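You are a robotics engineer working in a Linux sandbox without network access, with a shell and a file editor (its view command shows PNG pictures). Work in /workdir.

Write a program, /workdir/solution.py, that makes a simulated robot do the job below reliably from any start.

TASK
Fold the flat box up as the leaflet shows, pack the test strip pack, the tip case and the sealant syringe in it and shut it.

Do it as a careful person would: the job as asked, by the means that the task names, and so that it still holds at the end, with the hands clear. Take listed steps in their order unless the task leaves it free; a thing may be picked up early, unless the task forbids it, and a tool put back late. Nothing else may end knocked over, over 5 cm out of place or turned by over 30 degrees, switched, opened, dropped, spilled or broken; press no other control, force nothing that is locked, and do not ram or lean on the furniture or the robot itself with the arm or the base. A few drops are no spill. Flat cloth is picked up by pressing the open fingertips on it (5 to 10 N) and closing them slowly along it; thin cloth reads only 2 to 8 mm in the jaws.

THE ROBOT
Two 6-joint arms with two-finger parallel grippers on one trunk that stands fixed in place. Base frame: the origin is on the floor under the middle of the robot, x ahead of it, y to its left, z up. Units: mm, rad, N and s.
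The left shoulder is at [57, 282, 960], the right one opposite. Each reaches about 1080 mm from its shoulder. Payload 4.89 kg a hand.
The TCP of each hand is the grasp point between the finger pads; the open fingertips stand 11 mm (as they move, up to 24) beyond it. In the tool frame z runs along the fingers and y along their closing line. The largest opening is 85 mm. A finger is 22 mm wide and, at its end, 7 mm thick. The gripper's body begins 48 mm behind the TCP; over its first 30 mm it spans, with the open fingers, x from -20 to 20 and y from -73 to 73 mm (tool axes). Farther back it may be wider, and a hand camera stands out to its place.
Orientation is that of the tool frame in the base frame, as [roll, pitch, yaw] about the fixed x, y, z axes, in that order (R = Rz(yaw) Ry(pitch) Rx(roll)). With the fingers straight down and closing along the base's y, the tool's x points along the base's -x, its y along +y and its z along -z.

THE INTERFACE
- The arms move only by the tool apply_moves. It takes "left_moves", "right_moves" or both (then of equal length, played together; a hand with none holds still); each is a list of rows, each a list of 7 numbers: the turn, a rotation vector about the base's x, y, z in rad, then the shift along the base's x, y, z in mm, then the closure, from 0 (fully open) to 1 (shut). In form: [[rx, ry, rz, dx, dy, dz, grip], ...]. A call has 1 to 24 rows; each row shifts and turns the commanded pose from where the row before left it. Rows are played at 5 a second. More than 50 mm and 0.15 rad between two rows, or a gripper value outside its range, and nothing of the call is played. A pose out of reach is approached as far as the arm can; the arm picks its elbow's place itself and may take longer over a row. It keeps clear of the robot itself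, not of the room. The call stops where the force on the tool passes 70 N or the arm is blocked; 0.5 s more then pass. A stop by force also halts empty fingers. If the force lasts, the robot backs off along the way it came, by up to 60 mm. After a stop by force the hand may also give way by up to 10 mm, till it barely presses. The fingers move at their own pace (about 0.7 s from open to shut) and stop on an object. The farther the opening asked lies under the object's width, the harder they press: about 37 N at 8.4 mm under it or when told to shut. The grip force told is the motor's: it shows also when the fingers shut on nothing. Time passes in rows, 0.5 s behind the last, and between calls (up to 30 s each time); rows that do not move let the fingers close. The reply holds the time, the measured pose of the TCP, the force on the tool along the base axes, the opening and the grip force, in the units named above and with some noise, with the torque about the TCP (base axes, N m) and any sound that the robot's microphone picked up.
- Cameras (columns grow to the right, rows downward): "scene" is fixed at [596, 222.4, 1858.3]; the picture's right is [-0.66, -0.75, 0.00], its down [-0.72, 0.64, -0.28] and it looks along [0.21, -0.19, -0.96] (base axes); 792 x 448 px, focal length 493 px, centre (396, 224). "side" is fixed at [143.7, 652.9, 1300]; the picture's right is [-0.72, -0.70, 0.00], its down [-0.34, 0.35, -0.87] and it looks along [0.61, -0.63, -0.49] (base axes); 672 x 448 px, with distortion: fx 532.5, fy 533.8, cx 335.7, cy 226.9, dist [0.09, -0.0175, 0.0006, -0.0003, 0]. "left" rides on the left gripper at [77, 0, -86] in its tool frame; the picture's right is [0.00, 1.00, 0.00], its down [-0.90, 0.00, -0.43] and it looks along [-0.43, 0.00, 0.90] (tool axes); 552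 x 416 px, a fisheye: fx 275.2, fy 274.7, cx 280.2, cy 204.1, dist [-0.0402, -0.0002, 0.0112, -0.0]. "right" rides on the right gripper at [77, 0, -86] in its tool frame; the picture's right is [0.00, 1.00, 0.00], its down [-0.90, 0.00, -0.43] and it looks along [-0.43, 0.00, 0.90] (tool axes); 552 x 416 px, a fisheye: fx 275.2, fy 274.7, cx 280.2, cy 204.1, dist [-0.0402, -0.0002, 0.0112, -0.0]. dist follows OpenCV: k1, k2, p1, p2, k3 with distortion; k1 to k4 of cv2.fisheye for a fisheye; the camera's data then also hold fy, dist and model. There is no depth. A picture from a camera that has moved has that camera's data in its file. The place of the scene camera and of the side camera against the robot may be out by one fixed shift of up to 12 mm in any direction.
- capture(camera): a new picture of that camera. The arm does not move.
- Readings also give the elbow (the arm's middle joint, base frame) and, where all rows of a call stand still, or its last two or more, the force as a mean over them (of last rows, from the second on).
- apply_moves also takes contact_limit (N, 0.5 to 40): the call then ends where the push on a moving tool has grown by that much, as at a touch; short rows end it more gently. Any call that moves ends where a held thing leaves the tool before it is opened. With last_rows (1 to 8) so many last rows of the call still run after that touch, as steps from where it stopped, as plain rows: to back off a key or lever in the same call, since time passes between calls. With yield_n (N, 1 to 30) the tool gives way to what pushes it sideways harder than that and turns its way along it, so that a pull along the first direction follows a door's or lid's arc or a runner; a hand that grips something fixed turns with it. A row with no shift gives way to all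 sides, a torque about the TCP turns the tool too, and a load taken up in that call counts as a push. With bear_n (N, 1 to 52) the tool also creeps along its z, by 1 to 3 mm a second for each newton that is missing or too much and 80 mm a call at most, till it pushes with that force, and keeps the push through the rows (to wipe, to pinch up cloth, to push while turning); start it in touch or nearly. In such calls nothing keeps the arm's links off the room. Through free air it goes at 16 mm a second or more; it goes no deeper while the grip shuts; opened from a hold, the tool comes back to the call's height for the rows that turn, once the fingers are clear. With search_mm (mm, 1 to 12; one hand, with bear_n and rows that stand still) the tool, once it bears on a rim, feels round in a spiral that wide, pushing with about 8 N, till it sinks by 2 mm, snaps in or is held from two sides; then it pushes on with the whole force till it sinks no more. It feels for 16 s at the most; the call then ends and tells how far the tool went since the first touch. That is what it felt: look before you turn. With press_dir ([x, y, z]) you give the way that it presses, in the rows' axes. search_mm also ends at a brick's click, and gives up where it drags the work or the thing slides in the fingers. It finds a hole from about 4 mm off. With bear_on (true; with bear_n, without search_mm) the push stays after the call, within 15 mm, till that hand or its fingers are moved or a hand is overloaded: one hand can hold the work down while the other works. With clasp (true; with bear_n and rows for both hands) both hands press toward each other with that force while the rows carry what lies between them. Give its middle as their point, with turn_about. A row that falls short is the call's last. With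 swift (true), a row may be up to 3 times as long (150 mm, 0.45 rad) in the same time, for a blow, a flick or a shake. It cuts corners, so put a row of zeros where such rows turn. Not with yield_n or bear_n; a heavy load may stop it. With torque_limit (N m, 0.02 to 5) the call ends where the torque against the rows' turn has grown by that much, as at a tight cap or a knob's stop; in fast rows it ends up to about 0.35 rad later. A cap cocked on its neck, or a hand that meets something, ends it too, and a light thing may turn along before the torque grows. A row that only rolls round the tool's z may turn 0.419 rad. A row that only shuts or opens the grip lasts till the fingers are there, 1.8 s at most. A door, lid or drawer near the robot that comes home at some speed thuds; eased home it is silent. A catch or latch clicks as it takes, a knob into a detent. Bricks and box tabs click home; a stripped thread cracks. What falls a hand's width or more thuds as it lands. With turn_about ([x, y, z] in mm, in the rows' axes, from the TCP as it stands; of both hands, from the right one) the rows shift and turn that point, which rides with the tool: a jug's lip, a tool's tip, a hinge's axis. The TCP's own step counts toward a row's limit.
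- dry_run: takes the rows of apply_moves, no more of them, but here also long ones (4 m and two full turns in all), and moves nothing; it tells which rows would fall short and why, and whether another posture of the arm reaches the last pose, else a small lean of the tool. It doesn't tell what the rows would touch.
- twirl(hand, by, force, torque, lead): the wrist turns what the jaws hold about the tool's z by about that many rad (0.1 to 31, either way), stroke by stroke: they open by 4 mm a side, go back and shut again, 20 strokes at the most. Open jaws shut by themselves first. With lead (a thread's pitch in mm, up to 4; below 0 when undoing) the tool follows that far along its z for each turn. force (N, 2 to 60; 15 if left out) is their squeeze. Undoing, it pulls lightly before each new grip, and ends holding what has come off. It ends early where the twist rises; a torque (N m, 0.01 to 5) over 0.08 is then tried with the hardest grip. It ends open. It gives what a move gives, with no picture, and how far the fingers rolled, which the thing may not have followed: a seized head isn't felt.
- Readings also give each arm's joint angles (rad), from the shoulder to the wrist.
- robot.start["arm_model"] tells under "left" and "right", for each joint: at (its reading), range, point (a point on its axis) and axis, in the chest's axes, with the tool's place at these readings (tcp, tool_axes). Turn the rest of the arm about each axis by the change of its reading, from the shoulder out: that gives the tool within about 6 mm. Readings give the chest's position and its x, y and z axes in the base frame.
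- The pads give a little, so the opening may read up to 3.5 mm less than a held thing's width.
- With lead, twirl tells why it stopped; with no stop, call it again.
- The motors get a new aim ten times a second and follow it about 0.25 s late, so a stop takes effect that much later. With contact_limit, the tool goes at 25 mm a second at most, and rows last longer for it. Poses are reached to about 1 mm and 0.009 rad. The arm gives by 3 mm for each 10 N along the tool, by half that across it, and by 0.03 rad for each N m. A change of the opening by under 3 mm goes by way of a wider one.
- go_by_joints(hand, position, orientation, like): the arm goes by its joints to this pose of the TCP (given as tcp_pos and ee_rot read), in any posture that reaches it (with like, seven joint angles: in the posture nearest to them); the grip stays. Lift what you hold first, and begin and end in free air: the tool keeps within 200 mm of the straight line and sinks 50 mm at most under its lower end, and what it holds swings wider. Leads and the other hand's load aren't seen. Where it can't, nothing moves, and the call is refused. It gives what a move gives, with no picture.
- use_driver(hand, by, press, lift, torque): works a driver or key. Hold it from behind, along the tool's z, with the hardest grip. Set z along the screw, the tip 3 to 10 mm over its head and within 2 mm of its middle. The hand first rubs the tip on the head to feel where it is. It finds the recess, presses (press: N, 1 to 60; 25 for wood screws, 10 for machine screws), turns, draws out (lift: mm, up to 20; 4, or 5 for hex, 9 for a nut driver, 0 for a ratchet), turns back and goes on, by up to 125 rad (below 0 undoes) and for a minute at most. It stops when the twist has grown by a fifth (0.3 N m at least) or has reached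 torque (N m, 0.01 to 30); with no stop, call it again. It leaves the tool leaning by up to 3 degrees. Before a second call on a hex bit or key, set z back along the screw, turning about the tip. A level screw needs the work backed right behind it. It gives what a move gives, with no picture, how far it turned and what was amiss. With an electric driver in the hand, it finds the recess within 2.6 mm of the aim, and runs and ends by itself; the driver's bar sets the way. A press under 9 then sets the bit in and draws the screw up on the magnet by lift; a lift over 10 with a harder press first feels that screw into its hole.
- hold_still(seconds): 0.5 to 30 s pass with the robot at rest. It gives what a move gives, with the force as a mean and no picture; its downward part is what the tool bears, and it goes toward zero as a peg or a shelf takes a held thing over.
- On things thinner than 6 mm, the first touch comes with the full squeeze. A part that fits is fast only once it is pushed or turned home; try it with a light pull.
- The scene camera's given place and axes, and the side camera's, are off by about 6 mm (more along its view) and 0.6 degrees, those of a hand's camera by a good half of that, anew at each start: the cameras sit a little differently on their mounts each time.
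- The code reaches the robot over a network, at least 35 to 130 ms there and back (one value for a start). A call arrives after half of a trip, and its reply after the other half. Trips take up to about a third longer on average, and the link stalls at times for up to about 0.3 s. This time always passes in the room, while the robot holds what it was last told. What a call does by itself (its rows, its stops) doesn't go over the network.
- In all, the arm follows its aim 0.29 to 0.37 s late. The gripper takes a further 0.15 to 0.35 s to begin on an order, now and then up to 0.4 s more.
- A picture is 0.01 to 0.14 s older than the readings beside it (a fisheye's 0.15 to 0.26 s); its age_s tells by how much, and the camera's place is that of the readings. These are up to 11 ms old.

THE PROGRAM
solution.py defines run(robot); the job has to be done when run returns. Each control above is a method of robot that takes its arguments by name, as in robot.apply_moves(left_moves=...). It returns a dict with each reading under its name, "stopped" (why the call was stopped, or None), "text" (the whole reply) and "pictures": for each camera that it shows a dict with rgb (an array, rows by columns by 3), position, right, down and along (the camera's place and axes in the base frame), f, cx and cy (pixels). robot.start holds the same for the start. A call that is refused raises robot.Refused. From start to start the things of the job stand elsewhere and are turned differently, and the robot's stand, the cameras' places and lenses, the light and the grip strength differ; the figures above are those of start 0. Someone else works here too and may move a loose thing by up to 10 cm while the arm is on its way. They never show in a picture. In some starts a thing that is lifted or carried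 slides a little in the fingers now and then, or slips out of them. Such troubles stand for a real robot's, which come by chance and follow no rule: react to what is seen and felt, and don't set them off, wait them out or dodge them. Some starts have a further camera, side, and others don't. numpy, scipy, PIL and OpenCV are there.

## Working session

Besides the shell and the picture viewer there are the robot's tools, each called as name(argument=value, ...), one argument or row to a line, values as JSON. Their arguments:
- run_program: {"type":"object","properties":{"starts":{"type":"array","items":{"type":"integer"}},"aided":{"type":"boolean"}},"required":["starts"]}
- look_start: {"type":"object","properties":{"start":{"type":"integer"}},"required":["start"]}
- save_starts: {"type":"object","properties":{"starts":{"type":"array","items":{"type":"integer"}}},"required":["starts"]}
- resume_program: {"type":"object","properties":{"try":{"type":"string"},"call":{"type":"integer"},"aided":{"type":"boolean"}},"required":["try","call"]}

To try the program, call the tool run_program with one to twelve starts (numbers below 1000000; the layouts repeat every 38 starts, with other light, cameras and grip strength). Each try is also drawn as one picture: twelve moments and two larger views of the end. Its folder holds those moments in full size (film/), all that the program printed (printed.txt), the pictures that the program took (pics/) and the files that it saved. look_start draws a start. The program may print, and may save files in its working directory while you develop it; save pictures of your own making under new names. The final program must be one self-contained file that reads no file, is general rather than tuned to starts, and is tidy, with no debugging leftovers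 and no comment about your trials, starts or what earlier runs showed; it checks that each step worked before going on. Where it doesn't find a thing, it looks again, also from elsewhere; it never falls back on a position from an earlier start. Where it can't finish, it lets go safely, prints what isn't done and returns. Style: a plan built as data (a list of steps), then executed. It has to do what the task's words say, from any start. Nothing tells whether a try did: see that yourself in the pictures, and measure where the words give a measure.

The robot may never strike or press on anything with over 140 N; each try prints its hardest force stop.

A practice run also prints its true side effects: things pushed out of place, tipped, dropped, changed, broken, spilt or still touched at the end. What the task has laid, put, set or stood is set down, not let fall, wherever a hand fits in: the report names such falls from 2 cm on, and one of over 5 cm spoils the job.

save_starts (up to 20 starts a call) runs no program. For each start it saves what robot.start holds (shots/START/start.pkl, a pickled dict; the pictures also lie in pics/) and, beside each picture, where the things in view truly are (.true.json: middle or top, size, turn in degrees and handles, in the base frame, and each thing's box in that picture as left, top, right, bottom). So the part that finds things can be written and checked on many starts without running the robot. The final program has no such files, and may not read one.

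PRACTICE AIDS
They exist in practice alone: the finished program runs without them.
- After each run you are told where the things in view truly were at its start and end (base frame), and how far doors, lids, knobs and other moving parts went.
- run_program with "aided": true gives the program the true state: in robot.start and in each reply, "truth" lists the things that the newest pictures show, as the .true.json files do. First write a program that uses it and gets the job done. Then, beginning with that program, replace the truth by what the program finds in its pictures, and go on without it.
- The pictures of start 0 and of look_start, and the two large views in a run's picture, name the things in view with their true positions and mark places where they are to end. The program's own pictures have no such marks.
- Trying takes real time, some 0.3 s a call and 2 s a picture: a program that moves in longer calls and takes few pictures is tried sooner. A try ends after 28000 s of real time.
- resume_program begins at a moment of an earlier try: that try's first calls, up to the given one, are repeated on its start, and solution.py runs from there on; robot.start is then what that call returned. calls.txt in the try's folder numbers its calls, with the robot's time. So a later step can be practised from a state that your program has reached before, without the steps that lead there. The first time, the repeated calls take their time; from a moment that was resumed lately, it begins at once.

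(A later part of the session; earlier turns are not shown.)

```bash
cd /workdir && cat src/15_box.py src/20_vision.py
```

```text
SIDE_X, EAR_Y, WALL_Y, FLAP_Y = 96.5, 88.2, 91.5, 315.6
WALL_HEIGHT, LID_LENGTH = 51.0, 173.1
SIGNS = {"near": -1, "far": 1}


class Panel:
    """A panel of the flat box. In the box's frame x leads away from the robot and y toward the lid."""

    def __init__(self, parent, crease, outward, outline):
        self.parent = parent
        self.crease, self.outward = np.array([*crease, 0.0]), np.array([*outward, 0.0])
        corners = np.array([(*corner, 1.5) for corner in outline])
        self.length = float(((corners - self.crease) @ self.outward).max())
        self.rim = np.vstack([np.linspace(a, b, 1 + int(np.linalg.norm(b - a) / 5), endpoint=False)
                              for a, b in zip(corners, np.roll(corners, -1, axis=0))])

    def point(self, out, height, aside=0.0):
        return self.crease + self.outward * out + UP * height + [0.0, aside, 0.0]

    def flank(self, out, height, aside=0.0):
        """Where the fingertip is when its flat flank is at (out, height) from the crease."""
        return self.point(out + 10.7, height, aside)


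def cut_blank():
    def both(half):
        return half + [(-x, y) for x, y in reversed(half)]

    panels = {
        "floor": Panel(None, (0, 0), (0, 1), both([(96.5, -91.5), (96.5, 91.5)])),
        "front wall": Panel("floor", (0, -91.5), (0, -1), both([(97.5, -91.5), (97.5, -142.6)])),
        "wall top": Panel("front wall", (0, -142.6), (0, -1), both([(95, -142.6), (95, -149.5)])),
        "inner wall": Panel("wall top", (0, -149.5), (0, -1), both(
            [(94, -149.5), (91, -199.5), (70, -199.5), (69, -202.5), (38, -202.5), (37, -199.5)])),
        "back wall": Panel("floor", (0, 91.5), (0, 1), both([(97.5, 91.5), (97.5, 142.5)])),
        "lid": Panel("back wall", (0, 142.5), (0, 1), both([(92, 142.5), (92, 315.6)])),
        "flap": Panel("lid", (0, 315.6), (0, 1), both([(86.5, 315.6), (75, 358.5)])),
    }
    for side, sign in SIGNS.items():
        def put(name, parent, crease, outward, outline):
            panels[f"{side} {name}"] = Panel(parent, *(np.multiply(part, (sign, 1)) for part in (crease, outward, outline)))

        ear = [(99.7, 88.2), (145.7, 88.2), (145.7, 128)]
        put("side", "floor", (96.5, -20), (1, 0), [(96.5, -88.2), (147.7, -88.2), (147.7, 88.2), (96.5, 88.2)])
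        put("back ear", f"{side} side", (126, 88.2), (0, 1), ear + [(136, 146.5), (99.7, 146.5)])
        put("front ear", f"{side} side", (118, -88.2), (0, -1), np.multiply(ear + [(136, 148.2), (99.7, 148.2)], (1, -1)))
        put("wing", "lid", (92, 240), (1, 0), [(92, 149), (112, 156), (127, 173), (135, 196), (135, 292), (92, 308)])
    return panels


PANELS = cut_blank()


def folded(angles):
    """The rim and the face's normal of each panel, with the creases folded up by the given angles."""
    placed, shape = {None: (np.eye(3), np.zeros(3))}, {}
    for name, panel in PANELS.items():
        rot, shift = placed[panel.parent]
        pivot = panel.crease + UP * 1.5
        bend = cv2.Rodrigues(np.cross(panel.outward, UP) * np.radians(angles.get(name, 0.0)))[0]
        rot, shift = placed[name] = rot @ bend, shift + rot @ (pivot - bend @ pivot)
        shape[name] = panel.rim @ rot.T + shift, rot[:, 2]
    return shape


def crease_point(angle, along, outside=0.0):
    """(outward, height) of a point on a panel that is folded up by angle, seen from its crease."""
    return np.array([along * cos(angle) + outside * sin(angle), 1.5 + along * sin(angle) - outside * cos(angle)])


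def lid_point(wall, lid, along, outside=1.5):
    """(y, z) of a point of the lid, with the back wall and the lid folded up by these angles."""
    return crease_point(wall, WALL_HEIGHT) + crease_point(wall + lid, along, outside) + [WALL_Y, -1.5]


CELL = 2.5
CORNER = np.array([330.0, -850.0])
GRID = np.stack(np.mgrid[0:360, 0:660], axis=-1) * CELL + CORNER
OWN_GRIPPER = np.array([(0, 416), (60, 292), (110, 292), (145, 240), (200, 232), (205, 290), (190, 335), (210, 355), (350, 355),
                        (370, 335), (355, 290), (360, 232), (415, 240), (450, 292), (500, 292), (560, 416)])


def sample(layer, pixels):
    """A picture's values at these (column, row) places; 0 outside it."""
    grid = np.asarray(pixels, np.float32).reshape(len(pixels), -1, 2)
    return cv2.remap(layer, grid, None, cv2.INTER_LINEAR).reshape(np.shape(pixels)[:-1])


def to_cells(points):
    return ((np.asarray(points)[..., :2] - CORNER) / CELL)[..., ::-1]


def paint(size, polygons):
    canvas = np.zeros(size, np.uint8)
    for polygon in polygons:
        cv2.fillPoly(canvas, [np.round(np.clip(polygon, -2000, 2000) * 8).astype(np.int32)], 1, shift=3)
    return canvas.astype(np.float32)


class Camera:
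    """What is learnt about a camera: how it sits on its mount (mm, degrees) and how it shows the table's grey."""

    def __init__(self):
        self.mount, self.grey = np.zeros(6), None


class View:
    """A picture, with its colours taken relative to the table's grey."""

    def __init__(self, picture, camera):
        self.picture, self.mount = picture, camera.mount
        self.fisheye = picture.get("model") == "fisheye"
        red, green, blue = np.log(cv2.GaussianBlur(picture["rgb"].astype(np.float32), (0, 0), 0.7) + 4).transpose(2, 0, 1)
        self.warm, self.green, self.light = red - blue, green - (red + blue) / 2, (red + green + blue) / 3
        self.free = np.ones_like(red)
        if self.fisheye:
            rows, columns = np.indices(red.shape)
            self.free = (1 - paint(red.shape, [OWN_GRIPPER])) * (np.hypot(columns - picture["cx"], rows - picture["cy"]) < 290)
        layers = self.warm, self.green, self.light
        if camera.grey is None:
            pixels = self.from_above(0.0)[110:290:4, 90:570:4]
            plain = (sample(self.free, pixels) > 0.99) & (np.abs(sample(self.warm, pixels)) < 0.3)
            camera.grey = [np.median(sample(layer, pixels)[plain]) if plain.any() else 0.0 for layer in layers]
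        for layer, grey in zip(layers, camera.grey):
            layer -= grey

    def place(self):
        axes = np.array([self.picture[key] for key in ("right", "down", "along")], float)
        return self.picture["position"] + self.mount[:3] @ axes, cv2.Rodrigues(np.radians(self.mount[3:]))[0] @ axes

    def project(self, points):
        position, axes = self.place()
        x, y, z = np.moveaxis((points - position) @ axes.T, -1, 0)
        off = np.maximum(np.hypot(x, y), 1e-9)
        radius = np.arctan2(off, z) if self.fisheye else np.minimum(off / np.maximum(z, 1.0), 1.5)
        terms = list(self.picture.get("dist", ()))[:4 if self.fisheye else 2]
        scale = radius * np.polyval([*reversed(terms), 1.0], radius ** 2) / off
        f, cx, cy = (self.picture[key] for key in ("f", "cx", "cy"))
        return np.stack([x * scale * f + cx, y * scale * self.picture.get("fy", f) + cy], axis=-1)

    def from_above(self, height):
        """For each cell of the plan of the table, where the picture shows it at this height."""
        return self.project(np.dstack([GRID, np.full(GRID.shape[:2], TABLE + height)]))

    def card(self):
        """1 where the picture shows card, -1 where it shows something else and 0 where it does not tell."""
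        return np.clip((self.warm - 0.33) / 0.12, -1, 1) * self.free

    def white(self, level):
        return (self.light > level) & (np.abs(self.warm) < 0.3)

    def with_glare(self, colour):
        """The patches of a colour, as they are and together with the glare that adjoins them."""
        labels = cv2.connectedComponents((colour | self.white(0.3)).astype(np.uint8))[1]
        return [colour, np.isin(labels, labels[cv2.erode(colour.astype(np.uint8), None) > 0])]


def find_table_edge(views, box):
    """How far ahead the table begins: where, short of the box, the floor's colour gives way to the table's."""
    votes = 0.0
    for view in views:
        pixels = view.from_above(0.0)[:max(40, int(to_cells(box.origin)[1]) - 30), 120:540]
        other = np.clip(np.abs(sample(view.warm, pixels)) / 0.2, 0, 1) + np.clip(np.abs(sample(view.light, pixels)), 0, 0.5)
        seen = sample(view.free, pixels) > 0.99
        votes = votes + np.sqrt(np.maximum(((other[:-4] - other[4:]) * (seen[:-4] & seen[4:])).sum(axis=1), 0))
    return CORNER[0] + CELL * (np.argmax(np.convolve(votes, np.ones(3), "same")) + 1.5)


def search_box(views, guess, angles, yaws):
    """The pose, anywhere on the table, at which the box's shadow best covers the card in the views."""
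    maps = [sample(view.card(), view.from_above(0.0)[::2, ::2]) for view in views]
    shape, best = folded(angles), (-np.inf, guess)
    for yaw in yaws:
        frame, score = Frame(guess.x, guess.y, yaw, guess.mirror), 0.0
        for view, card in zip(views, maps):
            eye = view.place()[0]
            rays = [frame.world(rim) - eye for rim, _ in shape.values()]
            shadows = [eye + ray * (eye[2] - TABLE) / np.maximum(-ray[:, 2:], 20.0) for ray in rays]
            shadow = paint((181, 181), [(to_cells(part) - to_cells(frame.origin)) / 2 + 90 for part in shadows])
            score = score + cv2.filter2D(card, -1, shadow, borderType=cv2.BORDER_CONSTANT)
        if score.max() > best[0]:
            best = score.max(), Frame(*GRID[::2, ::2].reshape(-1, 2)[score.argmax()], yaw, guess.mirror)
    return best[1]


def search_angle(views, frame, angles, crease):
    """The angle of one crease at which the box best covers the card in the views."""
    cards = [view.card() for view in views]

    def cover(angle):
        rims = [frame.world(rim) for rim, _ in folded({**angles, crease: angle}).values()]
        covered = sum((card * paint(card.shape, map(view.project, rims))).sum() for view, card in zip(views, cards))
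        return covered - 3 * abs(angle - angles[crease])

    return float(max(max(np.arange(3, 121, 8), key=cover) + np.arange(-3, 5), key=cover))


def rim_points(frame, angles):
    """Points all along the panels' rims, and for each the step from the board's middle to its face."""
    shape = folded(angles).values()
    return (frame.world(np.vstack([(rim + np.roll(rim, -1, axis=0)) / 2 for rim, _ in shape])),
            np.vstack([np.tile(1.5 * normal, (len(rim), 1)) for rim, normal in shape]) @ frame.axes.T)


class Outline:
    """The points of the box's rims that border on the background in a view, and the card's edge near each."""

    def __init__(self, view, frame, angles, reach):
        self.view = view
        rims = [view.project(frame.world(rim)) for rim, _ in folded(angles).values()]
        covered = paint(view.warm.shape, rims)
        along = np.vstack([np.roll(rim, -1, axis=0) - rim for rim in rims])
        pixels = np.vstack(rims) + along / 2
        normals = along[:, ::-1] * [1, -1] / np.maximum(np.linalg.norm(along, axis=1, keepdims=True), 1e-6)
        normals *= np.where(sample(covered, pixels + 2 * normals) > 0.5, -1, 1)[:, None]
        steps = np.arange(-reach - 2, reach + 2.1, 0.5)
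        lines = pixels[:, None] + steps[:, None] * normals[:, None]
        outer = sample(covered, lines)[:, (steps >= 1.5) & (steps <= 5)].max(axis=1) < 0.5
        self.expected = outer & (sample(view.free, lines).min(axis=1) > 0.99)
        warm = np.clip(sample(view.warm, lines), 0.0, 0.6)
        drop = np.maximum(warm[:, :-8] - warm[:, 8:], 0) * (warm[:, :-8] > 0.36)
        peak = np.argmax(drop * (1 - 0.4 * np.abs(steps[4:-4]) / reach), axis=1)
        weights = np.maximum(-np.diff(warm), 0) ** 2 * (np.abs(np.arange(len(steps) - 1) - peak[:, None] - 3.5) < 6)
        edge = (weights @ (steps[:-1] + 0.25)) / np.maximum(weights.sum(axis=1), 1e-9)
        self.found = self.expected & (drop.max(axis=1) > 0.13)
        self.normals, self.edges = normals[self.found], (pixels + edge[:, None] * normals)[self.found]

    def misfit(self, points, to_face):
        """How many pixels each rim point lies outside the edge that was found for it."""
        points, to_face = points[self.found], to_face[self.found]
        return ((self.view.project(np.stack([points + to_face, points - to_face])) - self.edges) * self.normals).sum(axis=2).max(axis=0)


def fit_box(views, frame, angles, creases=(), mounts=(), reaches=(14, 7, 4, 3)):
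    """Fit the box's pose, the angles of some creases and some cameras' mounts to the card's edges.

    Returns the pose, the angles and the share of the outline that agrees with the pictures.
    """
    first = np.array([frame.x, frame.y, frame.yaw, *(angles[name] for name in creases), *np.ravel(mounts)])
    usual = np.concatenate([first[:3 + len(creases)], np.zeros(6 * len(mounts))])
    spread = np.array([15, 15, 5] + [10] * len(creases) + [1, 1, 1, 0.1, 0.1, 0.1] * len(mounts))

    def unpack(values):
        for mount, part in zip(mounts, values[3 + len(creases):].reshape(-1, 6)):
            mount[:] = part
        return Frame(*values[:3], frame.mirror), {**angles, **dict(zip(creases, values[3:]))}

    def misfits(values):
        rims = rim_points(*unpack(values))
        return np.concatenate([outline.misfit(*rims) for outline in outlines])

    values = first
    for reach in reaches:
        outlines = [Outline(view, *unpack(values), reach) for view in views]
        errors = misfits(values)
        slopes = np.array([(misfits(values + nudge) - errors) / 0.01 for nudge in 0.01 * np.eye(len(values))])
        change = np.zeros(len(values))
        for _ in range(6):
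            weighted = slopes / (1 + ((errors + change @ slopes) / (reach / 4)) ** 2)
            change = np.linalg.solve(weighted @ slopes.T + np.diag(spread ** -2.0), (usual - values) / spread ** 2 - weighted @ errors)
        values = values + change
    agreeing = (np.abs(misfits(values)) < 2.0).sum()
    return *unpack(values), agreeing / max(30, sum(outline.expected.sum() for outline in outlines))


class Thing:
    """One of the things to pack: its size, and the size of the patch of colour that it is known by."""

    def __init__(self, name, length, width, patch, colours):
        self.name, self.length, self.width, self.patch, self.colours = name, length, width, patch, colours

    def spot(self, view, edge):
        """(doubt, pose) for the patch in the view that is most like this thing, or None."""
        pixels = view.from_above(11.0)
        usable = (sample(view.free, pixels) > 0.99) & (GRID[..., 0] > edge - 40)
        sightings = []
        for colour in self.colours(view):
            mask = (sample(colour.astype(np.float32), pixels) > 0.5) & usable
            mask = cv2.morphologyEx(mask.astype(np.uint8), cv2.MORPH_CLOSE, np.ones((3, 3), np.uint8))
            for contour in cv2.findContours(mask, cv2.RETR_EXTERNAL, cv2.CHAIN_APPROX_NONE)[0]:
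                points = (contour[:, 0, ::-1] * CELL + CORNER).astype(np.float32)
                middle, size, yaw = cv2.minAreaRect(points)
                ratios = (np.sort(size)[::-1] + CELL / 2) / self.patch
                if 0.75 < ratios[0] < 1.6 and 0.4 < ratios[1] < 2.0:
                    pose = self.settle(view, Frame(*middle, yaw + (0 if size[0] > size[1] else 90)))
                    unfilled = 1 - cv2.contourArea(cv2.convexHull(points)) / np.prod(size)
                    away = np.linalg.norm(view.place()[0][:2] - middle) / 1000
                    sightings += [(np.abs(np.log(ratios)).sum() + unfilled + away, pose)] if pose else []
        return min(sightings, key=lambda sighting: sighting[0], default=None)

    def settle(self, view, patch):
        return patch

    def spine(self, pose):
        return pose.world([(x * (self.length - self.width) / 2, 0, 0) for x in np.linspace(-1, 1, 9)])

    def footprint(self, pose):
        return pose.world([(x * self.length / 2, y * 22.0, 0) for x in np.linspace(-1, 1, 9) for y in (-1, 1)])


class Syringe(Thing):
    def spot(self, view, edge):
        return super().spot(view, edge) or self.spot_by_cap(view, edge)

    def spot_by_cap(self, view, edge):
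        """With its label turned down, the syringe shows as a dark bar that ends in an orange cap."""
        def darkness(pose):
            points = [[(x, y, 11) for y in (-17, -7, -4, 4, 7, 17)] for x in range(-45, 36, 5)]
            light = sample(view.light, view.project(pose.world(points)))
            return np.percentile(light[:, (0, -1)].min(axis=1) - light[:, 1:-1].mean(axis=1), 20)

        pixels = view.from_above(11.0)
        orange = (sample(view.warm, pixels) > 0.85) & (sample(view.light, pixels) > -0.3) & (GRID[..., 0] > edge - 40)
        _, _, stats, middles = cv2.connectedComponentsWithStats(orange.astype(np.uint8))
        caps = middles[(stats[:, 4] > 4) & (stats[:, 4] < 70), ::-1] * CELL + CORNER
        poses = [Frame(x - 51 * cos(yaw), y - 51 * sin(yaw), yaw) for x, y in caps for yaw in range(0, 360, 2)]
        best = max(poses, key=darkness, default=None)
        return (3.0 - darkness(best), best) if best and darkness(best) > 0.15 else None

    def settle(self, view, patch):
        """A label is the syringe's if the barrel is dark at both its ends and the orange cap lies beyond one."""
        def level(layer, first, last, share):
            points = [(x, y, 11) for x in np.linspace(first, last, 7) for y in (-6, -3, 0, 3, 6)]
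            return np.percentile(sample(layer, view.project(patch.world(points))), share)

        contrast = level(view.light, -25, 25, 80) - max(level(view.light, s * 36, s * 44, 30) for s in (-1, 1))
        orange, end = max((level(view.warm, s * 52, s * 62, 85), s) for s in (-1, 1))
        if contrast > 0.6 and orange > 0.75:
            return Frame(*patch.world((end * 4, 0, 0))[:2], patch.yaw)
        return None


STRIPS = Thing("test strip pack", 110, 45, (110, 45), lambda view: [view.warm < -0.35, *view.with_glare(view.warm < -0.2)])
CASE = Thing("tip case", 70, 44, (70, 44), lambda view: [view.green > 0.27, *view.with_glare(view.green > 0.14)])
SYRINGE = Syringe("sealant syringe", 112, 20, (62, 20), lambda view: [view.white(level) for level in (0.1, 0.3, 0.5)])
THINGS = (STRIPS, CASE, SYRINGE)
```

```bash
cd /workdir && cat src/30_job.py
```

```text
INSET = 121.0
TRAY = {"front wall": 90, "wall top": 86, "inner wall": 94, "near side": 89, "far side": 89}


class Bench:
    """The robot at the table, with what it has seen of the box and the things."""

    def __init__(self, robot):
        self.rig = Rig(robot)
        self.cameras = {name: Camera() for name in ("left", "right", "scene")}
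        self.edge = self.box = self.site = self.front = self.rear = None
        self.angles = dict.fromkeys(PANELS, 0.0)
        self.places = {}

    def view(self, camera):
        return View(self.rig.robot.capture(camera=camera)["pictures"][camera], self.cameras[camera])

    def look(self, hand, frame, point, rot=None):
        hand.hop(frame, point, rot, OPEN, exact=False)
        return self.view(hand.name)

    def park(self, hand):
        point = (self.edge + 150 if self.edge else 680, 430 * hand.side, 240)
        if np.linalg.norm(ROOM.world(point) - hand.tip) > 10:
            hand.hop(ROOM, point, width=OPEN, exact=False)

    def overview(self):
        for hand in self.rig.hands:
            self.park(hand)
        return [self.view(hand.name) for hand in self.rig.hands]

    def let_go(self):
        """Put back what is carried, open the hands and take them away."""
        for hand in self.rig.hands:
            with suppress(Trouble):
                hand.wait()
                hand.resync()
                if hand.load_from and hand.read("grip_width") > 10:
                    set_down(hand, hand.load_from, 0.0, 220)
            hand.load_from = None
            with suppress(Trouble):
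                if hand.read("finger_force") > 8 and 1.5 < hand.read("grip_width") < OPEN - 25:
                    hand.move(ROOM, ROOM.local(hand.tip) * [1, 1, 0], contact_limit=4)
                    hand.grip(float(hand.read("grip_width")) + 25)
                hand.lift_off()
        for hand in self.rig.hands:
            with suppress(Trouble):
                self.park(hand)

    def measure(self, views, creases=()):
        """Take the box's pose and the angles of these creases from the views; search for it if it was moved."""
        guess = self.box
        for _ in range(3):
            angles = dict(self.angles)
            if creases:
                guess = fit_box(views, guess, angles, creases)[0]
            for crease in creases:
                angles[crease] = search_angle(views, guess, angles, crease)
            box, angles, share = fit_box(views, guess, angles, creases)
            if share > 0.6:
                self.box, self.angles = box, angles
                return
            guess = search_box(views, guess, self.angles, self.box.yaw + np.arange(-48, 49, 4))
        raise Trouble("the box does not look as it should")

    def inspect(self, hand, y, creases=()):
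        """Look down on the box from two sides."""
        toward = 1 if hand is self.front else -1
        self.measure([self.look(hand, self.box, (0, y + 45 * toward, 200), tool(90 * toward)),
                      self.look(hand, self.box, (40, y, 200))], creases)

    def other(self, hand):
        return self.rig.right if hand is self.rig.left else self.rig.left

    def hold(self, hand, y, force):
        """One hand holds the box down with both fingertips; the other looks whether it has kept its place."""
        box = self.box
        self.park(self.other(hand))
        hand.hop(box, (0, y, 9), width=OPEN)
        hand.move(box, (0, y, 2.5), step=3)
        hand.press(force)
        self.measure([self.look(self.other(hand), box, (40, y + (230 if hand is self.front else -230), 200))])
        if np.linalg.norm(self.box.origin - box.origin) > 8 or abs(self.box.yaw - box.yaw) > 2.5:
            raise Trouble("the box has been moved")
        self.box = box

    def hand_for(self, place):
        return self.rig.left if place.y > self.box.world((0, 60, 0))[1] else self.rig.right

    def is_packed(self, thing):
        return np.abs(self.box.local(thing.footprint(self.places[thing])) / (95, 88, 1)).max() <= 1

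    def search(self, thing, views=()):
        """Find a thing in the given views, or else by looking from one place after another."""
        def all_views():
            yield views or self.overview()
            for hand in self.rig.hands:
                for y, yaw in ((560, 0), (300, 60), (30, -60)):
                    yield [self.look(hand, ROOM, (self.edge + 220, y * hand.side, 240), tool(yaw * hand.side))]
                self.park(hand)
            yield [self.view("scene")]

        for batch in all_views():
            sightings = [sighting for sighting in (thing.spot(view, self.edge) for view in batch) if sighting]
            if sightings:
                self.places[thing] = min(sightings, key=lambda sighting: sighting[0])[1]
                return
        raise Trouble(f"the {thing.name} is not to be seen")


def survey(bench):
    """Find the table's edge and the flat box, and learn from the box how the hand cameras sit."""
    rig, wide = bench.rig, bench.overview()
    box = search_box(wide + [bench.view("scene")], Frame(*GRID.mean(axis=(0, 1))), {}, range(0, 360, 5))
    mirror = 1 if cos(box.yaw) > 0 else -1
    box = fit_box(wide, Frame(box.x, box.y, (box.yaw + 90) % 180 - 90, mirror), {})[0]
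    close = []
    for hand in rig.hands:
        middle = Frame(min(box.x, 760), np.clip(box.world((0, 70, 0))[1], -100, 100), 0, hand.side)
        close += [bench.look(hand, middle, point, tool(yaw)) for point, yaw in
                  (((0, 70, 140), -80), ((0, -10, 140), 70), ((30, 40, 240), 0))]
        bench.park(hand)
    bench.box, _, share = fit_box(close, box, {}, mounts=[bench.cameras[hand.name].mount for hand in rig.hands],
                                  reaches=(18, 12, 7, 4, 3, 3))
    if share < 0.7:
        raise Trouble("the flat box is not clearly seen")
    bench.front, bench.rear = (rig.right, rig.left) if mirror > 0 else (rig.left, rig.right)
    bench.edge = find_table_edge(wide + close, bench.box)


def find_things(bench):
    views = bench.overview()
    for thing in THINGS:
        bench.search(thing, views)


def between(first, last, part):
    return Frame(*(a + part * (b - a) for a, b in ((first.x, last.x), (first.y, last.y), (first.yaw, last.yaw))), last.mirror)


def room_round(box, site):
    """A plan of how far each place is outside the room that the box needs on its way to the site and there."""
    def distance(frames):
        taken = paint(GRID.shape[:2], [to_cells(frame.world(panel.rim)) for frame in frames for panel in PANELS.values()])
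        return cv2.distanceTransform((taken == 0).astype(np.uint8), cv2.DIST_L2, 5) * CELL

    return np.minimum(distance([between(box, site, part) for part in np.linspace(0, 1, 9)]) - 10, distance([site]) - 38)


def choose_site(bench):
    """Near the table's edge, where both arms reach their panels and the fewest things are in the way."""
    def cost(site):
        stretch = max(bench.front.stretch(site.world([(161, -20, 0), (0, 150, 0)])).max(),
                      bench.rear.stretch(site.world([(126, 50, 0), (170, 150, 0)])).max())
        room = room_round(bench.box, site)
        in_way = sum(sample(room, to_cells(thing.footprint(place))).min() < 0 for thing, place in bench.places.items())
        return 100 * max(0, stretch - REACH) + 300 * in_way + abs(site.y - bench.box.y)

    mirror = bench.box.mirror
    bench.site = min((Frame(bench.edge + INSET, y * mirror, 0, mirror) for y in range(-150, -10, 10)), key=cost)


def free_spot(bench, thing, room):
    """The nearest bare piece of table, on the thing's side, that is clear of the box and of the other things."""
    place, hand = bench.places[thing], bench.hand_for(bench.places[thing])
    view = bench.look(hand, ROOM, (bench.edge + 200, 430 * hand.side, 280))
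    pixels = view.from_above(0.0)
    bare = ((np.abs(sample(view.warm, pixels)) < 0.13) & (np.abs(sample(view.green, pixels)) < 0.1)
            & (sample(view.light, pixels) < 0.45) & (sample(view.free, pixels) > 0.99) & (GRID[..., 0] > bench.edge + 25))
    bare = cv2.medianBlur(bare.astype(np.uint8), 3)
    for other, at in sorted(bench.places.items(), key=lambda entry: entry[0] is not thing):
        outline = cv2.convexHull(to_cells(other.footprint(at)).astype(np.int32))
        cv2.fillConvexPoly(bare, outline, int(other is thing))
        cv2.polylines(bare, [outline], True, int(other is thing), 9 if other is thing else 1)
    clear = np.minimum(cv2.distanceTransform(bare, cv2.DIST_L2, 5) * CELL - 35, room - 15)
    spots = [Frame(bench.edge + x, y * hand.side) for x in range(100, 340, 15) for y in range(200, 660, 15)]
    return min((spot for spot in spots if hand.stretch(spot.origin) < REACH), key=lambda spot: (
        np.linalg.norm(spot.origin - place.origin) - 30 * min(0, sample(clear, to_cells(thing.footprint(spot))).min())))


def set_aside(bench):
    """Move the things that lie in the box's way."""
    room = room_round(bench.box, bench.site)
    for thing in THINGS:
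        if sample(room, to_cells(thing.footprint(bench.places[thing]))).min() < 0:
            spot = free_spot(bench, thing, room)
            hand = pick_up(bench, thing)
            set_down(hand, spot, 0.0, 40)
            bench.search(thing, [bench.look(hand, spot, (0, 0, 120))])
            bench.park(hand)


def slide_to_site(bench):
    """The hands set their fingers astride two opposite corners of the flat box and slide it over the table."""
    def corners(sign):
        return [(bench.front, np.array([82.2 * sign, -193.3, -1]), tool(-46.7 * sign)),
                (bench.rear, np.array([-70.0 * sign, 352.0, -1]), tool(-52.5 * sign))]

    for _ in range(5):
        expected = bench.box
        bench.measure([bench.look(bench.front, bench.box, (10, 20, 200))])
        box, site = bench.box, bench.site
        if np.linalg.norm(box.origin - expected.origin) > 30:
            raise Trouble("the flat box is not where it was left")
        if np.abs(site.local(box.origin) / (6, 12, 1)).max() < 1 and abs(box.yaw) < 2:
            return
        cage = min(map(corners, (-1, 1)), key=lambda both: max(hand.stretch(box.world(point)) for hand, point, _ in both))
        for hand, point, rot in cage:
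            hand.hop(box, point + UP * 10, rot, 70)
            hand.move(box, point, step=3)
        for hand, point, _ in cage:
            hand.move(box, [point] * 4, width=[60, 53, 48, 45], settle=3)
        length = max(np.linalg.norm(site.world(point) - box.world(point)) for _, point, _ in cage)
        bench.rig.move_both([between(box, site, part) for part in np.linspace(0, 1, 3 + int(length / 6))], cage)
        bench.box = site
        for hand, point, _ in cage:
            hand.move(site, [point + UP, point + UP * 10], width=70, step=3)
        bench.park(bench.rear)
    raise Trouble("the flat box does not slide into place")


def pick_up(bench, thing):
    """Look at a thing from close above until it lies under the hand, then grasp it. Returns the hand."""
    for _ in range(6):
        place = bench.places[thing]
        place = Frame(place.x, place.y, (place.yaw + 90) % 180 - 90)
        hand = bench.hand_for(place)
        bench.park(bench.other(hand))
        rot = place.axes.T @ tool(place.yaw, -max(0.0, hand.stretch(place.origin) - REACH) / 5)
        hand.hop(place, (0, 0, 90), rot, OPEN, height=max(90, ROOM.local(hand.tip)[2]))
        sighting = thing.spot(bench.view(hand.name), bench.edge)
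        if not sighting:
            bench.search(thing)
            continue
        seen = bench.places[thing] = sighting[1]
        if np.linalg.norm(seen.origin - place.origin) < 5 and abs(sin(seen.yaw - place.yaw)) < 0.08:
            break
    else:
        raise Trouble(f"the {thing.name} is not where it was seen")
    hand.move(place, (0, 0, 60), width=thing.width + 20)
    if hand.move(place, (0, 0, 5), contact_limit=6) and place.local(hand.tip)[2] > 11:
        raise Trouble(f"the fingers do not get down beside the {thing.name}")
    hand.move(place, (0, 0, 5.5), width=thing.width)
    if not 10 < hand.grip(0.0) < thing.width + 5:
        raise Trouble(f"the {thing.name} is not between the fingers")
    hand.load_from = place
    return hand


def set_down(hand, place, floor, height, via=()):
    """Carry what the hand holds to a place, lower it until it touches and let go."""
    held = float(hand.read("grip_width"))
    short = tip_beyond_tcp(0.0) - tip_beyond_tcp(held)
    hand.hop(place, (0, 0, height), via=[place.local(point) for point in via], height=height)
    if abs(hand.read("grip_width") - held) > 5:
        raise Trouble("a thing slipped out of the fingers")
    if hand.move(place, (0, 0, floor + 2 - short), contact_limit=4) and place.local(hand.tip)[2] > floor + 32:
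        raise Trouble("something is in the way of the thing in the hand")
    hand.load_from = None
    hand.grip(held + 10)
    hand.move(ROOM, ROOM.local(hand.tip) + UP * 70, step=15, settle=0)


def place_in_box(bench, thing, x, y):
    """The place nearest to the planned one that leaves the fingers room beside what is packed already."""
    def cost(place):
        gaps = [np.linalg.norm(thing.spine(place)[:, None] - other.spine(at), axis=2).min() - (thing.width + other.width) / 2
                for other, at in bench.places.items() if other is not thing]
        return np.linalg.norm(box.local(place.origin) - (x, y, 0)) + 20 * max(0, 8 - min(gaps))

    box, limit = bench.box, 82 - thing.length / 2
    return min((Frame(*box.world((u, v, 0))[:2], box.yaw) for u in np.linspace(-limit, limit, 27) for v in range(-46, 55, 2)), key=cost)


def pack(bench, thing, x, y):
    """Lay a thing into the box; one from beyond the lid goes round the lid's far side."""
    try:
        hand = pick_up(bench, thing)
    except Trouble:
        if not bench.is_packed(thing):
            raise
        bench.let_go()
        return
    start = bench.box.local(hand.tip)[1]
    via = bench.box.world([(170, start, 0), (170, 150, 0)]) if start > 150 else ()
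    set_down(hand, place_in_box(bench, thing, x, y), 3.0, 110 if len(via) else 76, via)
    view = bench.look(hand, bench.box, (30, 0, 200))
    bench.measure([view], ["back wall"])
    bench.search(thing, [view])
    if not bench.is_packed(thing):
        raise Trouble(f"the {thing.name} does not lie in the box")
```

```bash
cd /workdir && cat src/40_fold.py src/50_plan.py; cat dev/mk; cat dev/br
```

```text
class Fold(NamedTuple):
    """How a panel is folded: pushed up to swing degrees, it springs back to rest; under least it is folded again."""
    name: str
    swing: float
    rest: float
    least: float
    force: float
    via: tuple
    aside: float = 0.0
    lap: float = 14.0


FRONT = Panel(None, (0, -WALL_Y), (0, -1), [(0, -199.5)])
BACK = Panel(None, (0, WALL_Y), (0, 1), [(0, FLAP_Y + 1)])


def loosen(hand, box, panel, force, top, rows):
    """Push the finger's flank against a flat panel's edge and take the edge up by friction, so far that it stays ajar."""
    def on_edge(angle):
        give = np.interp(angle, (0, 12, 28, 46), (0, 0.024, 0.03, 0.07))
        return panel.flank(reach * (1 - give) * cos(angle), (panel.length - 2) * sin(angle) - 1.5)

    angles = np.cumsum(np.linspace(1.0, 12.0, 40)) * np.degrees(1 / panel.length)
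    stages = [[0.0]] * 2 + [angles[angles < 30], angles[(angles >= 30) & (angles < top + 3)]]
    for _ in range(3):
        reach = panel.length - 3
        hand.move(box, [panel.flank(panel.length + 5, -2.5), panel.flank(reach, -2.5)], step=3)
        for stage in stages:
            push = hand.force(box) @ panel.outward
            if stage is stages[-1] and push < 1.5:
                break
            reach -= np.clip((force - push) / 2.5, -1, 3)
            hand.move(box, [on_edge(angle) for angle in stage], step=10, settle=rows if stage is stages[-1] else 2)
        hand.move(box, [panel.flank(panel.length + 4, height) for height in (box.local(hand.tip)[2], 4)], step=10, settle=0)
        if push >= 1.5:
            return


def fold(hand, box, how, now, toward):
    """Push one panel round its crease and keep it there until the crease has set."""
    panel = PANELS[how.name]
    rot = tool(90 * toward * abs(panel.outward[1]))
    hand.hop(box, panel.flank(panel.length + 7, 9), rot, 0, [how.via])
    if now < 12:
        loosen(hand, box, panel, how.force, 40, 5)
    swing = how.swing + (8 if now > how.least - 12 else 0)
    arc = [crease_point(a, panel.length, 1.5) - [0, how.lap] for a in np.arange(15, 91, 7.5)]
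    arc += [crease_point(a, panel.length - how.lap, 1.5) for a in np.linspace(90, swing, 2 + int(swing - 90) // 10)[1:]]
    arc = [panel.flank(out, max(height, 0.5), how.aside) for out, height in arc]
    hand.move(box, [panel.flank(panel.length + 4, 4, how.aside)] + arc, step=9, settle=20)
    hand.move(box, arc[-3:3:-2] + [panel.flank(panel.length + 2, panel.length * 0.55, how.aside)], step=20, settle=0)
    hand.hop(box, (*how.via, 100), rot, exact=False)


def fold_up(bench, folds, worker, hold_y, hold_force=35, look_y=0):
    """One hand holds the box down while the other folds panels, until all of them stand as they should."""
    hand, holder, toward = (bench.front, bench.rear, 1) if worker == "front" else (bench.rear, bench.front, -1)
    for _ in range(4):
        due = [how for how in folds if bench.angles[how.name] < how.least]
        if not due:
            return
        bench.hold(holder, hold_y, hold_force)
        for how in due:
            fold(hand, bench.box, how, bench.angles[how.name], toward)
            bench.angles[how.name] = how.rest
        holder.lift_off()
        bench.park(holder)
        bench.inspect(hand, look_y, [how.name for how in folds])
    raise Trouble("a panel does not stay up")


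def under_edge(panel, angle, lean, lap, reach=None):
    """Tip and turn of a finger that leans outward under a panel's edge and reaches by lap beyond it."""
    out, height = crease_point(angle, reach or panel.length, 1.5)
    lap = min(lap, (height - 14 * sin(lean) - 1) / cos(lean))
    tip = panel.point(out + 7 * cos(lean) - lap * sin(lean), height - 7 * sin(lean) - lap * cos(lean))
    return tip, tool(lean_y=lean * panel.outward[1])


def heave(hand, box, panel, first, laps):
    """Raise a long panel that stands ajar by more than the first angle to upright."""
    way = [under_edge(panel, a, np.interp(a, (30, 75), (20, 0)), np.interp(a, (50, 90), laps)) for a in range(first, 91, 3)]
    hand.hop(box, way[0][0] + panel.outward * panel.length * 0.16, way[0][1], 0, height=panel.length)
    hand.move(box, *zip(*way), step=8, settle=0)


def raise_front(bench):
    """Lift the front wall off the table, get a finger under it and push it upright until its crease has set."""
    def rise():
        return bench.angles["front wall"] + bench.angles["wall top"] / 2

    hand = bench.front
    for _ in range(4):
        bench.hold(bench.rear, 90, 35)
        if rise() < 5:
            hand.hop(bench.box, FRONT.flank(FRONT.length + 7, 9), tool(90), 0)
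            loosen(hand, bench.box, FRONT, 9, 45, 15)
        heave(hand, bench.box, FRONT, 9, (14, 16))
        hand.move(bench.box, FRONT.point(-7, 88), step=5, settle=20)
        hand.move(bench.box, FRONT.point(FRONT.length + 7, 88), step=15, settle=0)
        bench.rear.lift_off()
        bench.park(bench.rear)
        bench.angles.update({"front wall": 45, "wall top": 15})
        bench.inspect(hand, -20, ["front wall", "wall top"])
        if rise() > 36:
            return
    raise Trouble("the front wall does not come off the table")


def pinch(hand, box, panel, aside, height, rot):
    """Draw a half-raised panel upright with one finger and shut the other on it."""
    def point(out):
        return panel.point(out, height, aside)

    hand.hop(box, point(19), rot, 56.0)
    hand.move(box, point(-14.5), step=6, settle=0)
    hand.move(box, [point(out) for out in np.linspace(-14.5, 0, 8)], width=np.linspace(56, 10, 8), settle=1)
    hand.move(box, point(0), width=0, settle=4)
    if hand.read("grip_width") < 1.2:
        raise Trouble("a panel is not between the fingers")


def pin_sides(bench):
    """The front hand holds the near side upright; the rear hand draws up the far one and bears on both back ears."""
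    def tip(angle):
        along, inward, finger = (41.8, 53.9, 42.5) if angle < 62 else (45.1, 47.7, 49.5)
        out, height = crease_point(angle, along, -inward)
        return np.array([SIDE_X + out - finger, EAR_Y, height - 2.0])

    bench.hold(bench.rear, 70, 35)
    box, rest = bench.box, bench.angles["far side"]
    pinch(bench.front, box, PANELS["near side"], -30, 24, tool(90))
    bench.rear.lift_off()
    bench.rear.hop(box, tip(rest) + UP * 12, tool(-90), OPEN, via=[(40, 250)])
    for angle in np.linspace(rest, 90, 5):
        bench.rear.move(box, tip(angle), step=3)
    bench.rear.press(9)
    if not 38 < box.local(bench.rear.tip)[2] < 53:
        raise Trouble("the rear hand does not rest on the back ears")
    bench.front.move(ROOM, ROOM.local(bench.front.tip), width=30, settle=3)
    bench.front.hop(box, (-100, -150, 108), tool(45), exact=False)
    view = bench.look(bench.front, box, (40, -130, 200))
    if min(search_angle([view], box, bench.angles, f"{side} side") for side in SIGNS) < 75:
        raise Trouble("a side is not held upright")


def squeeze_wall(hand, box):
    """Squeeze the inner wall against the front wall, rocking the hand so that the tabs ride over the floor.

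    Returns where along y the wall then stands.
    """
    hand.move(box, (0, -79, 14), width=36, step=2)
    for _ in range(4):
        hand.move(box, (0, -80, 14), tool(lean_y=10), 28, step=3)
        for lean in (10, 5, 0, -4, 0):
            hand.move(box, (0, -86 + lean / 4, 14), tool(lean_y=lean), 0, step=3, settle=4)
        if hand.read("grip_width") < 11.5:
            hand.wait(15)
            break
    wall = box.local(hand.measured_tip())[1]
    hand.move(box, (0, wall, 15), width=30, settle=4)
    return wall


def roll_front(bench):
    """With the sides held upright: raise the front wall, roll it over the ears and press its tabs into the slots."""
    def tip(roof, width):
        top = min(90.0, 0.72 * (roof - 90))
        along, corner = (36.0, 7.0) if roof <= 180 else (29.0, 0.0)
        out, height = crease_point(91, 51.1) + crease_point(91 + top, 6.9) + crease_point(roof, along, 1.5) - [0, 3.0]
        return np.array([0.0, -WALL_Y - out - corner - width / 2, height])

    pin_sides(bench)
    hand, box = bench.front, bench.box
    heave(hand, box, FRONT, 30, (12, 17))
    hand.move(box, [tip(roof, 0) for roof in range(105, 166, 15)], step=1.5)
    for width in (12, 24, 36, 48):
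        hand.move(box, tip(165, width), width=width, step=3, settle=1)
    hand.move(box, [tip(roof, 48) for roof in (180, 190, 200, 210)], step=4)
    hand.move(box, (0, -84.5, 15), step=3)
    for _ in range(4):
        wall = squeeze_wall(hand, box)
        hand.hop(box, (0, wall, 64), tool(90), 0, height=75)
        hand.move(box, (0, wall, 55), step=2)
        hand.press(35, rows=22)
        hand.lift_off()
        if bench.rig.heard_click:
            break
        hand.hop(box, (0, wall + 2, 15), width=36, height=80)
    bench.rear.lift_off()
    bench.park(bench.rear)
    bench.angles.update(TRAY)
    bench.inspect(hand, 0, ["near side", "far side", "front wall"])
    if not bench.rig.heard_click or min(bench.angles[name] for name in TRAY) < 80:
        raise Trouble("the tabs are not in their slots")


def raise_back(bench):
    """Lift the lid off the table by its flap, then push the back wall upright until its crease has set."""
    def grasp(angle):
        slant = 4 + 0.72 * angle
        return (0.0, *lid_point(angle, 0, LID_LENGTH + 1, 0) + 16 * np.array([-sin(slant), cos(slant)])), tool(lean_y=-slant)

    hand, box = bench.rear, bench.box
    bench.park(hand)
    bench.front.hop(box, (0, -50, 9), tool(90), 0)
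    bench.front.move(box, (0, -50, 2.5), step=3)
    bench.front.press(25)
    if bench.angles["back wall"] < 9:
        pinch(hand, box, PANELS["flap"], 0, 18, tool(lean_y=-4))
        hand.move(box, *zip(*map(grasp, range(0, 63, 2))), step=10, settle=18)
        hand.move(box, *zip(*map(grasp, (50, 40, 30))), step=15)
        hand.move(box, grasp(30)[0], width=60.0, settle=3)
        hand.move(ROOM, ROOM.local(hand.tip - hand.rot[:, 2] * 50), step=15, settle=0)
    heave(hand, box, BACK, 9, (26, 26))
    hand.move(box, lid_tip(12, 146), step=8, settle=10)
    hand.move(box, [(0, 190, 185), (0, 330, 185)], step=12, settle=0)
    bench.park(hand)
    bench.front.lift_off()
    bench.angles["back wall"] = 30
    bench.inspect(bench.front, 0, ["back wall"])
    if bench.angles["back wall"] < 18:
        raise Trouble("the back wall has not come up")


def lid_tip(lid, along):
    y, z = lid_point(90, lid, along)
    return np.array([0.0, y + 7.0, z])


def astride(gap, width=OPEN, behind=0.0):
    """Tip and turn of a hand with one finger behind the back wall and the other on the lid, which is gap degrees ajar."""
    heel = np.array([WALL_Y + 0.5 + behind, 30.0])
    toe = min((lid_point(90, 90 - gap, along) for along in np.arange(40, 110, 0.25)),
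              key=lambda point: abs(np.linalg.norm(heel - point) - OPEN - 7))
    line = (heel - toe) / np.linalg.norm(heel - toe)
    return (0.0, *toe + line * (7 + width / 2)), tool(lean_y=np.degrees(np.arcsin(-line[1])))


def bring_over(hand, box, creased):
    """Push the back wall upright and the lid half shut.

    A lid that is creased already is not pushed before the wall is up, or its wings would catch on the back ears.
    """
    if creased:
        hand.hop(box, (0, 260, 16), tool(lean_y=50), 0)
        way = [((0, 125, 16), 50), ((0, 111, 27), 50), ((0, 100, 38), 45), ((0, 99, 57), 45), (lid_tip(56, 25), 30)]
    else:
        heave(hand, box, BACK, 9, (26, 26))
        way = [(lid_tip(lid, along), 10) for lid, along in ((15, 146), (30, 146), (42, 130))]
    for point, lean in [*way, (lid_tip(52, 100), 10)]:
        if hand.move(box, point, tool(lean_y=lean), step=8, contact_limit=15):
            raise Trouble("the lid catches")


def lower_lid(bench):
    """While the front hand holds the tray's rim, the rear hand lowers the lid and keeps it ajar, astride the back wall."""
    front, rear = bench.front, bench.rear
    bench.park(rear)
    bench.inspect(front, 0, ["back wall", "lid"])
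    box = bench.box
    front.hop(box, (0, -95, 68), tool(90, 0, -30), 0)
    front.move(box, (0, -95, 54), step=3)
    front.press(15)
    bring_over(rear, box, bench.angles["lid"] > 25)
    for width in (0, 20, 40, 60, OPEN):
        rear.move(box, *astride(32, width, 10), width=width, step=5, settle=1)
    rear.move(box, *astride(32), step=3)
    front.send([[0, 0, 0, *map(float, box.axes @ (0, -4, 4)), 1.0]] * 3 + front.still(2))
    front.tip = front.measured_tip()
    front.move(box, [(0, -150, 70), (0, -160, 140)], step=12)


def tuck_flap(front, rear, box):
    """The front hand bends the flap in behind the front wall while the rear hand lowers the lid, and presses the lid home."""
    def nail(y, z):
        return np.array([0.0, y - 11 * cos(30), z - 11 * sin(30)])

    def on_flap(droop):
        return nail(*lid_point(90, 66, LID_LENGTH, 0) + crease_point(180 + droop, 30, 1.5) - [0, 1.5])

    front.true_up()
    rear.move(box, *astride(22), step=4)
    front.move(box, [on_flap(droop) for droop in (-30, 0, 20, 35, 50, 65)] + [nail(-75, 90)], step=4)
    for gap, y, z in ((19, -75, 81), (15, -75, 72), (11, -77, 66)):
        front.move(box, nail(y, z), step=4, settle=0)
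        rear.move(box, *astride(gap), step=4, settle=0)
    front.move(box, [nail(-105, 68), nail(-105, 115), nail(-45, 115)], step=12, settle=0)
    front.move(box, nail(-45, 64), step=4, settle=20)
    rear.move(box, [box.local(rear.tip) + shift for shift in ((0, 8, 5), (0, 40, 110))], step=6)
    front.move(box, nail(-45, 100), step=6)


def shut(bench):
    """Shut the lid and look, from above and from the side, that it stays level with the rim."""
    lower_lid(bench)
    tuck_flap(bench.front, bench.rear, bench.box)
    hand = bench.rear
    bench.park(bench.front)
    bench.angles.update({"back wall": 88, "lid": 92, "flap": 86})
    for _ in range(3):
        views = [bench.look(hand, bench.box, (40, 0, 270))]
        if search_angle(views, bench.box, bench.angles, "back wall") < 75:
            bench.angles.update({"back wall": 46, "lid": 49, "flap": 45})
            raise Trouble("the lid has sprung open")
        hand.move(bench.box, (40, 0, 170))
        views += [bench.look(hand, bench.box, (0, 110, 120), tool(-90, 0, 45))]
        bench.park(hand)
        bench.measure(views)
        if search_angle(views, bench.box, bench.angles, "lid") >= 89:
            return
        hand.hop(bench.box, (0, -45, 100), width=0)
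        hand.move(bench.box, (0, -45, 53), step=4, settle=20)
    raise Trouble("the lid is not shut")


BACK_EARS = [Fold(f"{side} back ear", 157, 89, 82, 8, (126 * sign, 200)) for side, sign in SIGNS.items()]
FRONT_EARS = [Fold(f"{side} front ear", 157, 89, 82, 8, (118 * sign, -170)) for side, sign in SIGNS.items()]
SIDES = [Fold(f"{side} side", 101, 52, 45, 10, (140 * sign, -140)) for side, sign in SIGNS.items()]
WINGS = [Fold(f"{side} wing", 165, 90, 85, 10, (140 * sign, 330), 38, 12) for side, sign in SIGNS.items()]
FLAP = [Fold("flap", 99, 57, 42, 10, (0, 375))]
TRIES = 3


class Step(NamedTuple):
    """A step of the plan. Its action checks its own result; the remedies are steps to take before it is tried again."""
    title: str
    action: Callable
    arguments: dict = {}
    remedies: tuple = ()


FIND_THINGS = Step("find the things", find_things)
SET_ASIDE = Step("set aside what lies in the way", set_aside, remedies=(FIND_THINGS,))
CLEAR = (FIND_THINGS, SET_ASIDE)
SLIDE = Step("slide the flat box into place", slide_to_site, remedies=CLEAR)

PLAN = [
    Step("find the flat box", survey),
    FIND_THINGS,
    Step("choose where to fold", choose_site),
    SET_ASIDE,
    SLIDE,
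    Step("fold up the back ears", fold_up, dict(folds=BACK_EARS, worker="rear", hold_y=-60), (*CLEAR, SLIDE)),
    Step("fold up the front ears", fold_up, dict(folds=FRONT_EARS, worker="front", hold_y=70), (*CLEAR, SLIDE)),
    Step("fold up the sides", fold_up, dict(folds=SIDES, worker="front", hold_y=70), (*CLEAR, SLIDE)),
    Step("fold up the front wall", raise_front, remedies=CLEAR),
    Step("roll the front wall over into its slots", roll_front),
    Step("fold up the lid's wings and flap", fold_up,
         dict(folds=WINGS + FLAP, worker="rear", hold_y=150, hold_force=45, look_y=250), CLEAR),
    Step("fold up the back wall", raise_back, remedies=CLEAR),
    Step("pack the test strip pack", pack, dict(thing=STRIPS, x=-26, y=54)),
    Step("pack the tip case", pack, dict(thing=CASE, x=47, y=3)),
    Step("pack the sealant syringe", pack, dict(thing=SYRINGE, x=-20, y=-40)),
    Step("shut the lid", shut),
]


def attempt(bench, step):
    """Carry out one step of the plan, letting go and starting it anew where it fails."""
    for failures in range(TRIES):
        try:
            for part in (*step.remedies, step) if failures else (step,):
                part.action(bench, **part.arguments)
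            return True
        except Trouble as trouble:
            print(f"{step.title}: {trouble}")
            bench.let_go()
    return False


def run(robot):
    bench = Bench(robot)
    for number, step in enumerate(PLAN):
        if not attempt(bench, step):
            print("Not done:", "; ".join(left.title for left in PLAN[number:]))
            return
    print("The box is folded, packed and shut.")
#!/bin/bash
# mk [RUN STEP] [LAST] : debug build; with RUN STEP resumes with that run's saved state
cd /workdir; cat src/*.py dev/debug.py > solution.py
if [ -n "$2" ]; then python3 - $1 $2 >> solution.py <<'P'
import sys,glob
d=glob.glob(f'/workdir/runs/{sys.argv[1]}*')[0]; s=dict(eval(l) for l in open(d+'/states.txt'))[int(sys.argv[2])]
print(f'FIRST,STATE={sys.argv[2]},{s!r}'); print(d,'call',s['n'],file=sys.stderr)
P
shift; shift; fi
[ -n "$1" ] && echo "LAST=$1" >> solution.py
[ -n "$X" ] && echo "$X" >> solution.py
python3 -m py_compile solution.py
#!/bin/bash
# br RUN: brief report of each try of a batch (step@call, measured angles, troubles)
for d in /workdir/runs/$1*; do echo "== $(basename $d) $(date +%H:%M)"; grep -E '^STEP|^FIT.*\{' $d/log.txt | sed -E 's/^FIT#[0-9]+ [-0-9. ]+q[0-9.]+//; s/true.*//; s/^STEP ([0-9]+).*call ([0-9]+).*/|S\1@\2/; s/[a-z:{'"'"']//g; s/\}/;/; s/ +//g' | tr -s ' \n' ' '; echo; grep -E '^PRINT [^N]|CRASH|q0\.[0-6]' $d/log.txt | cut -c1-200; done
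```

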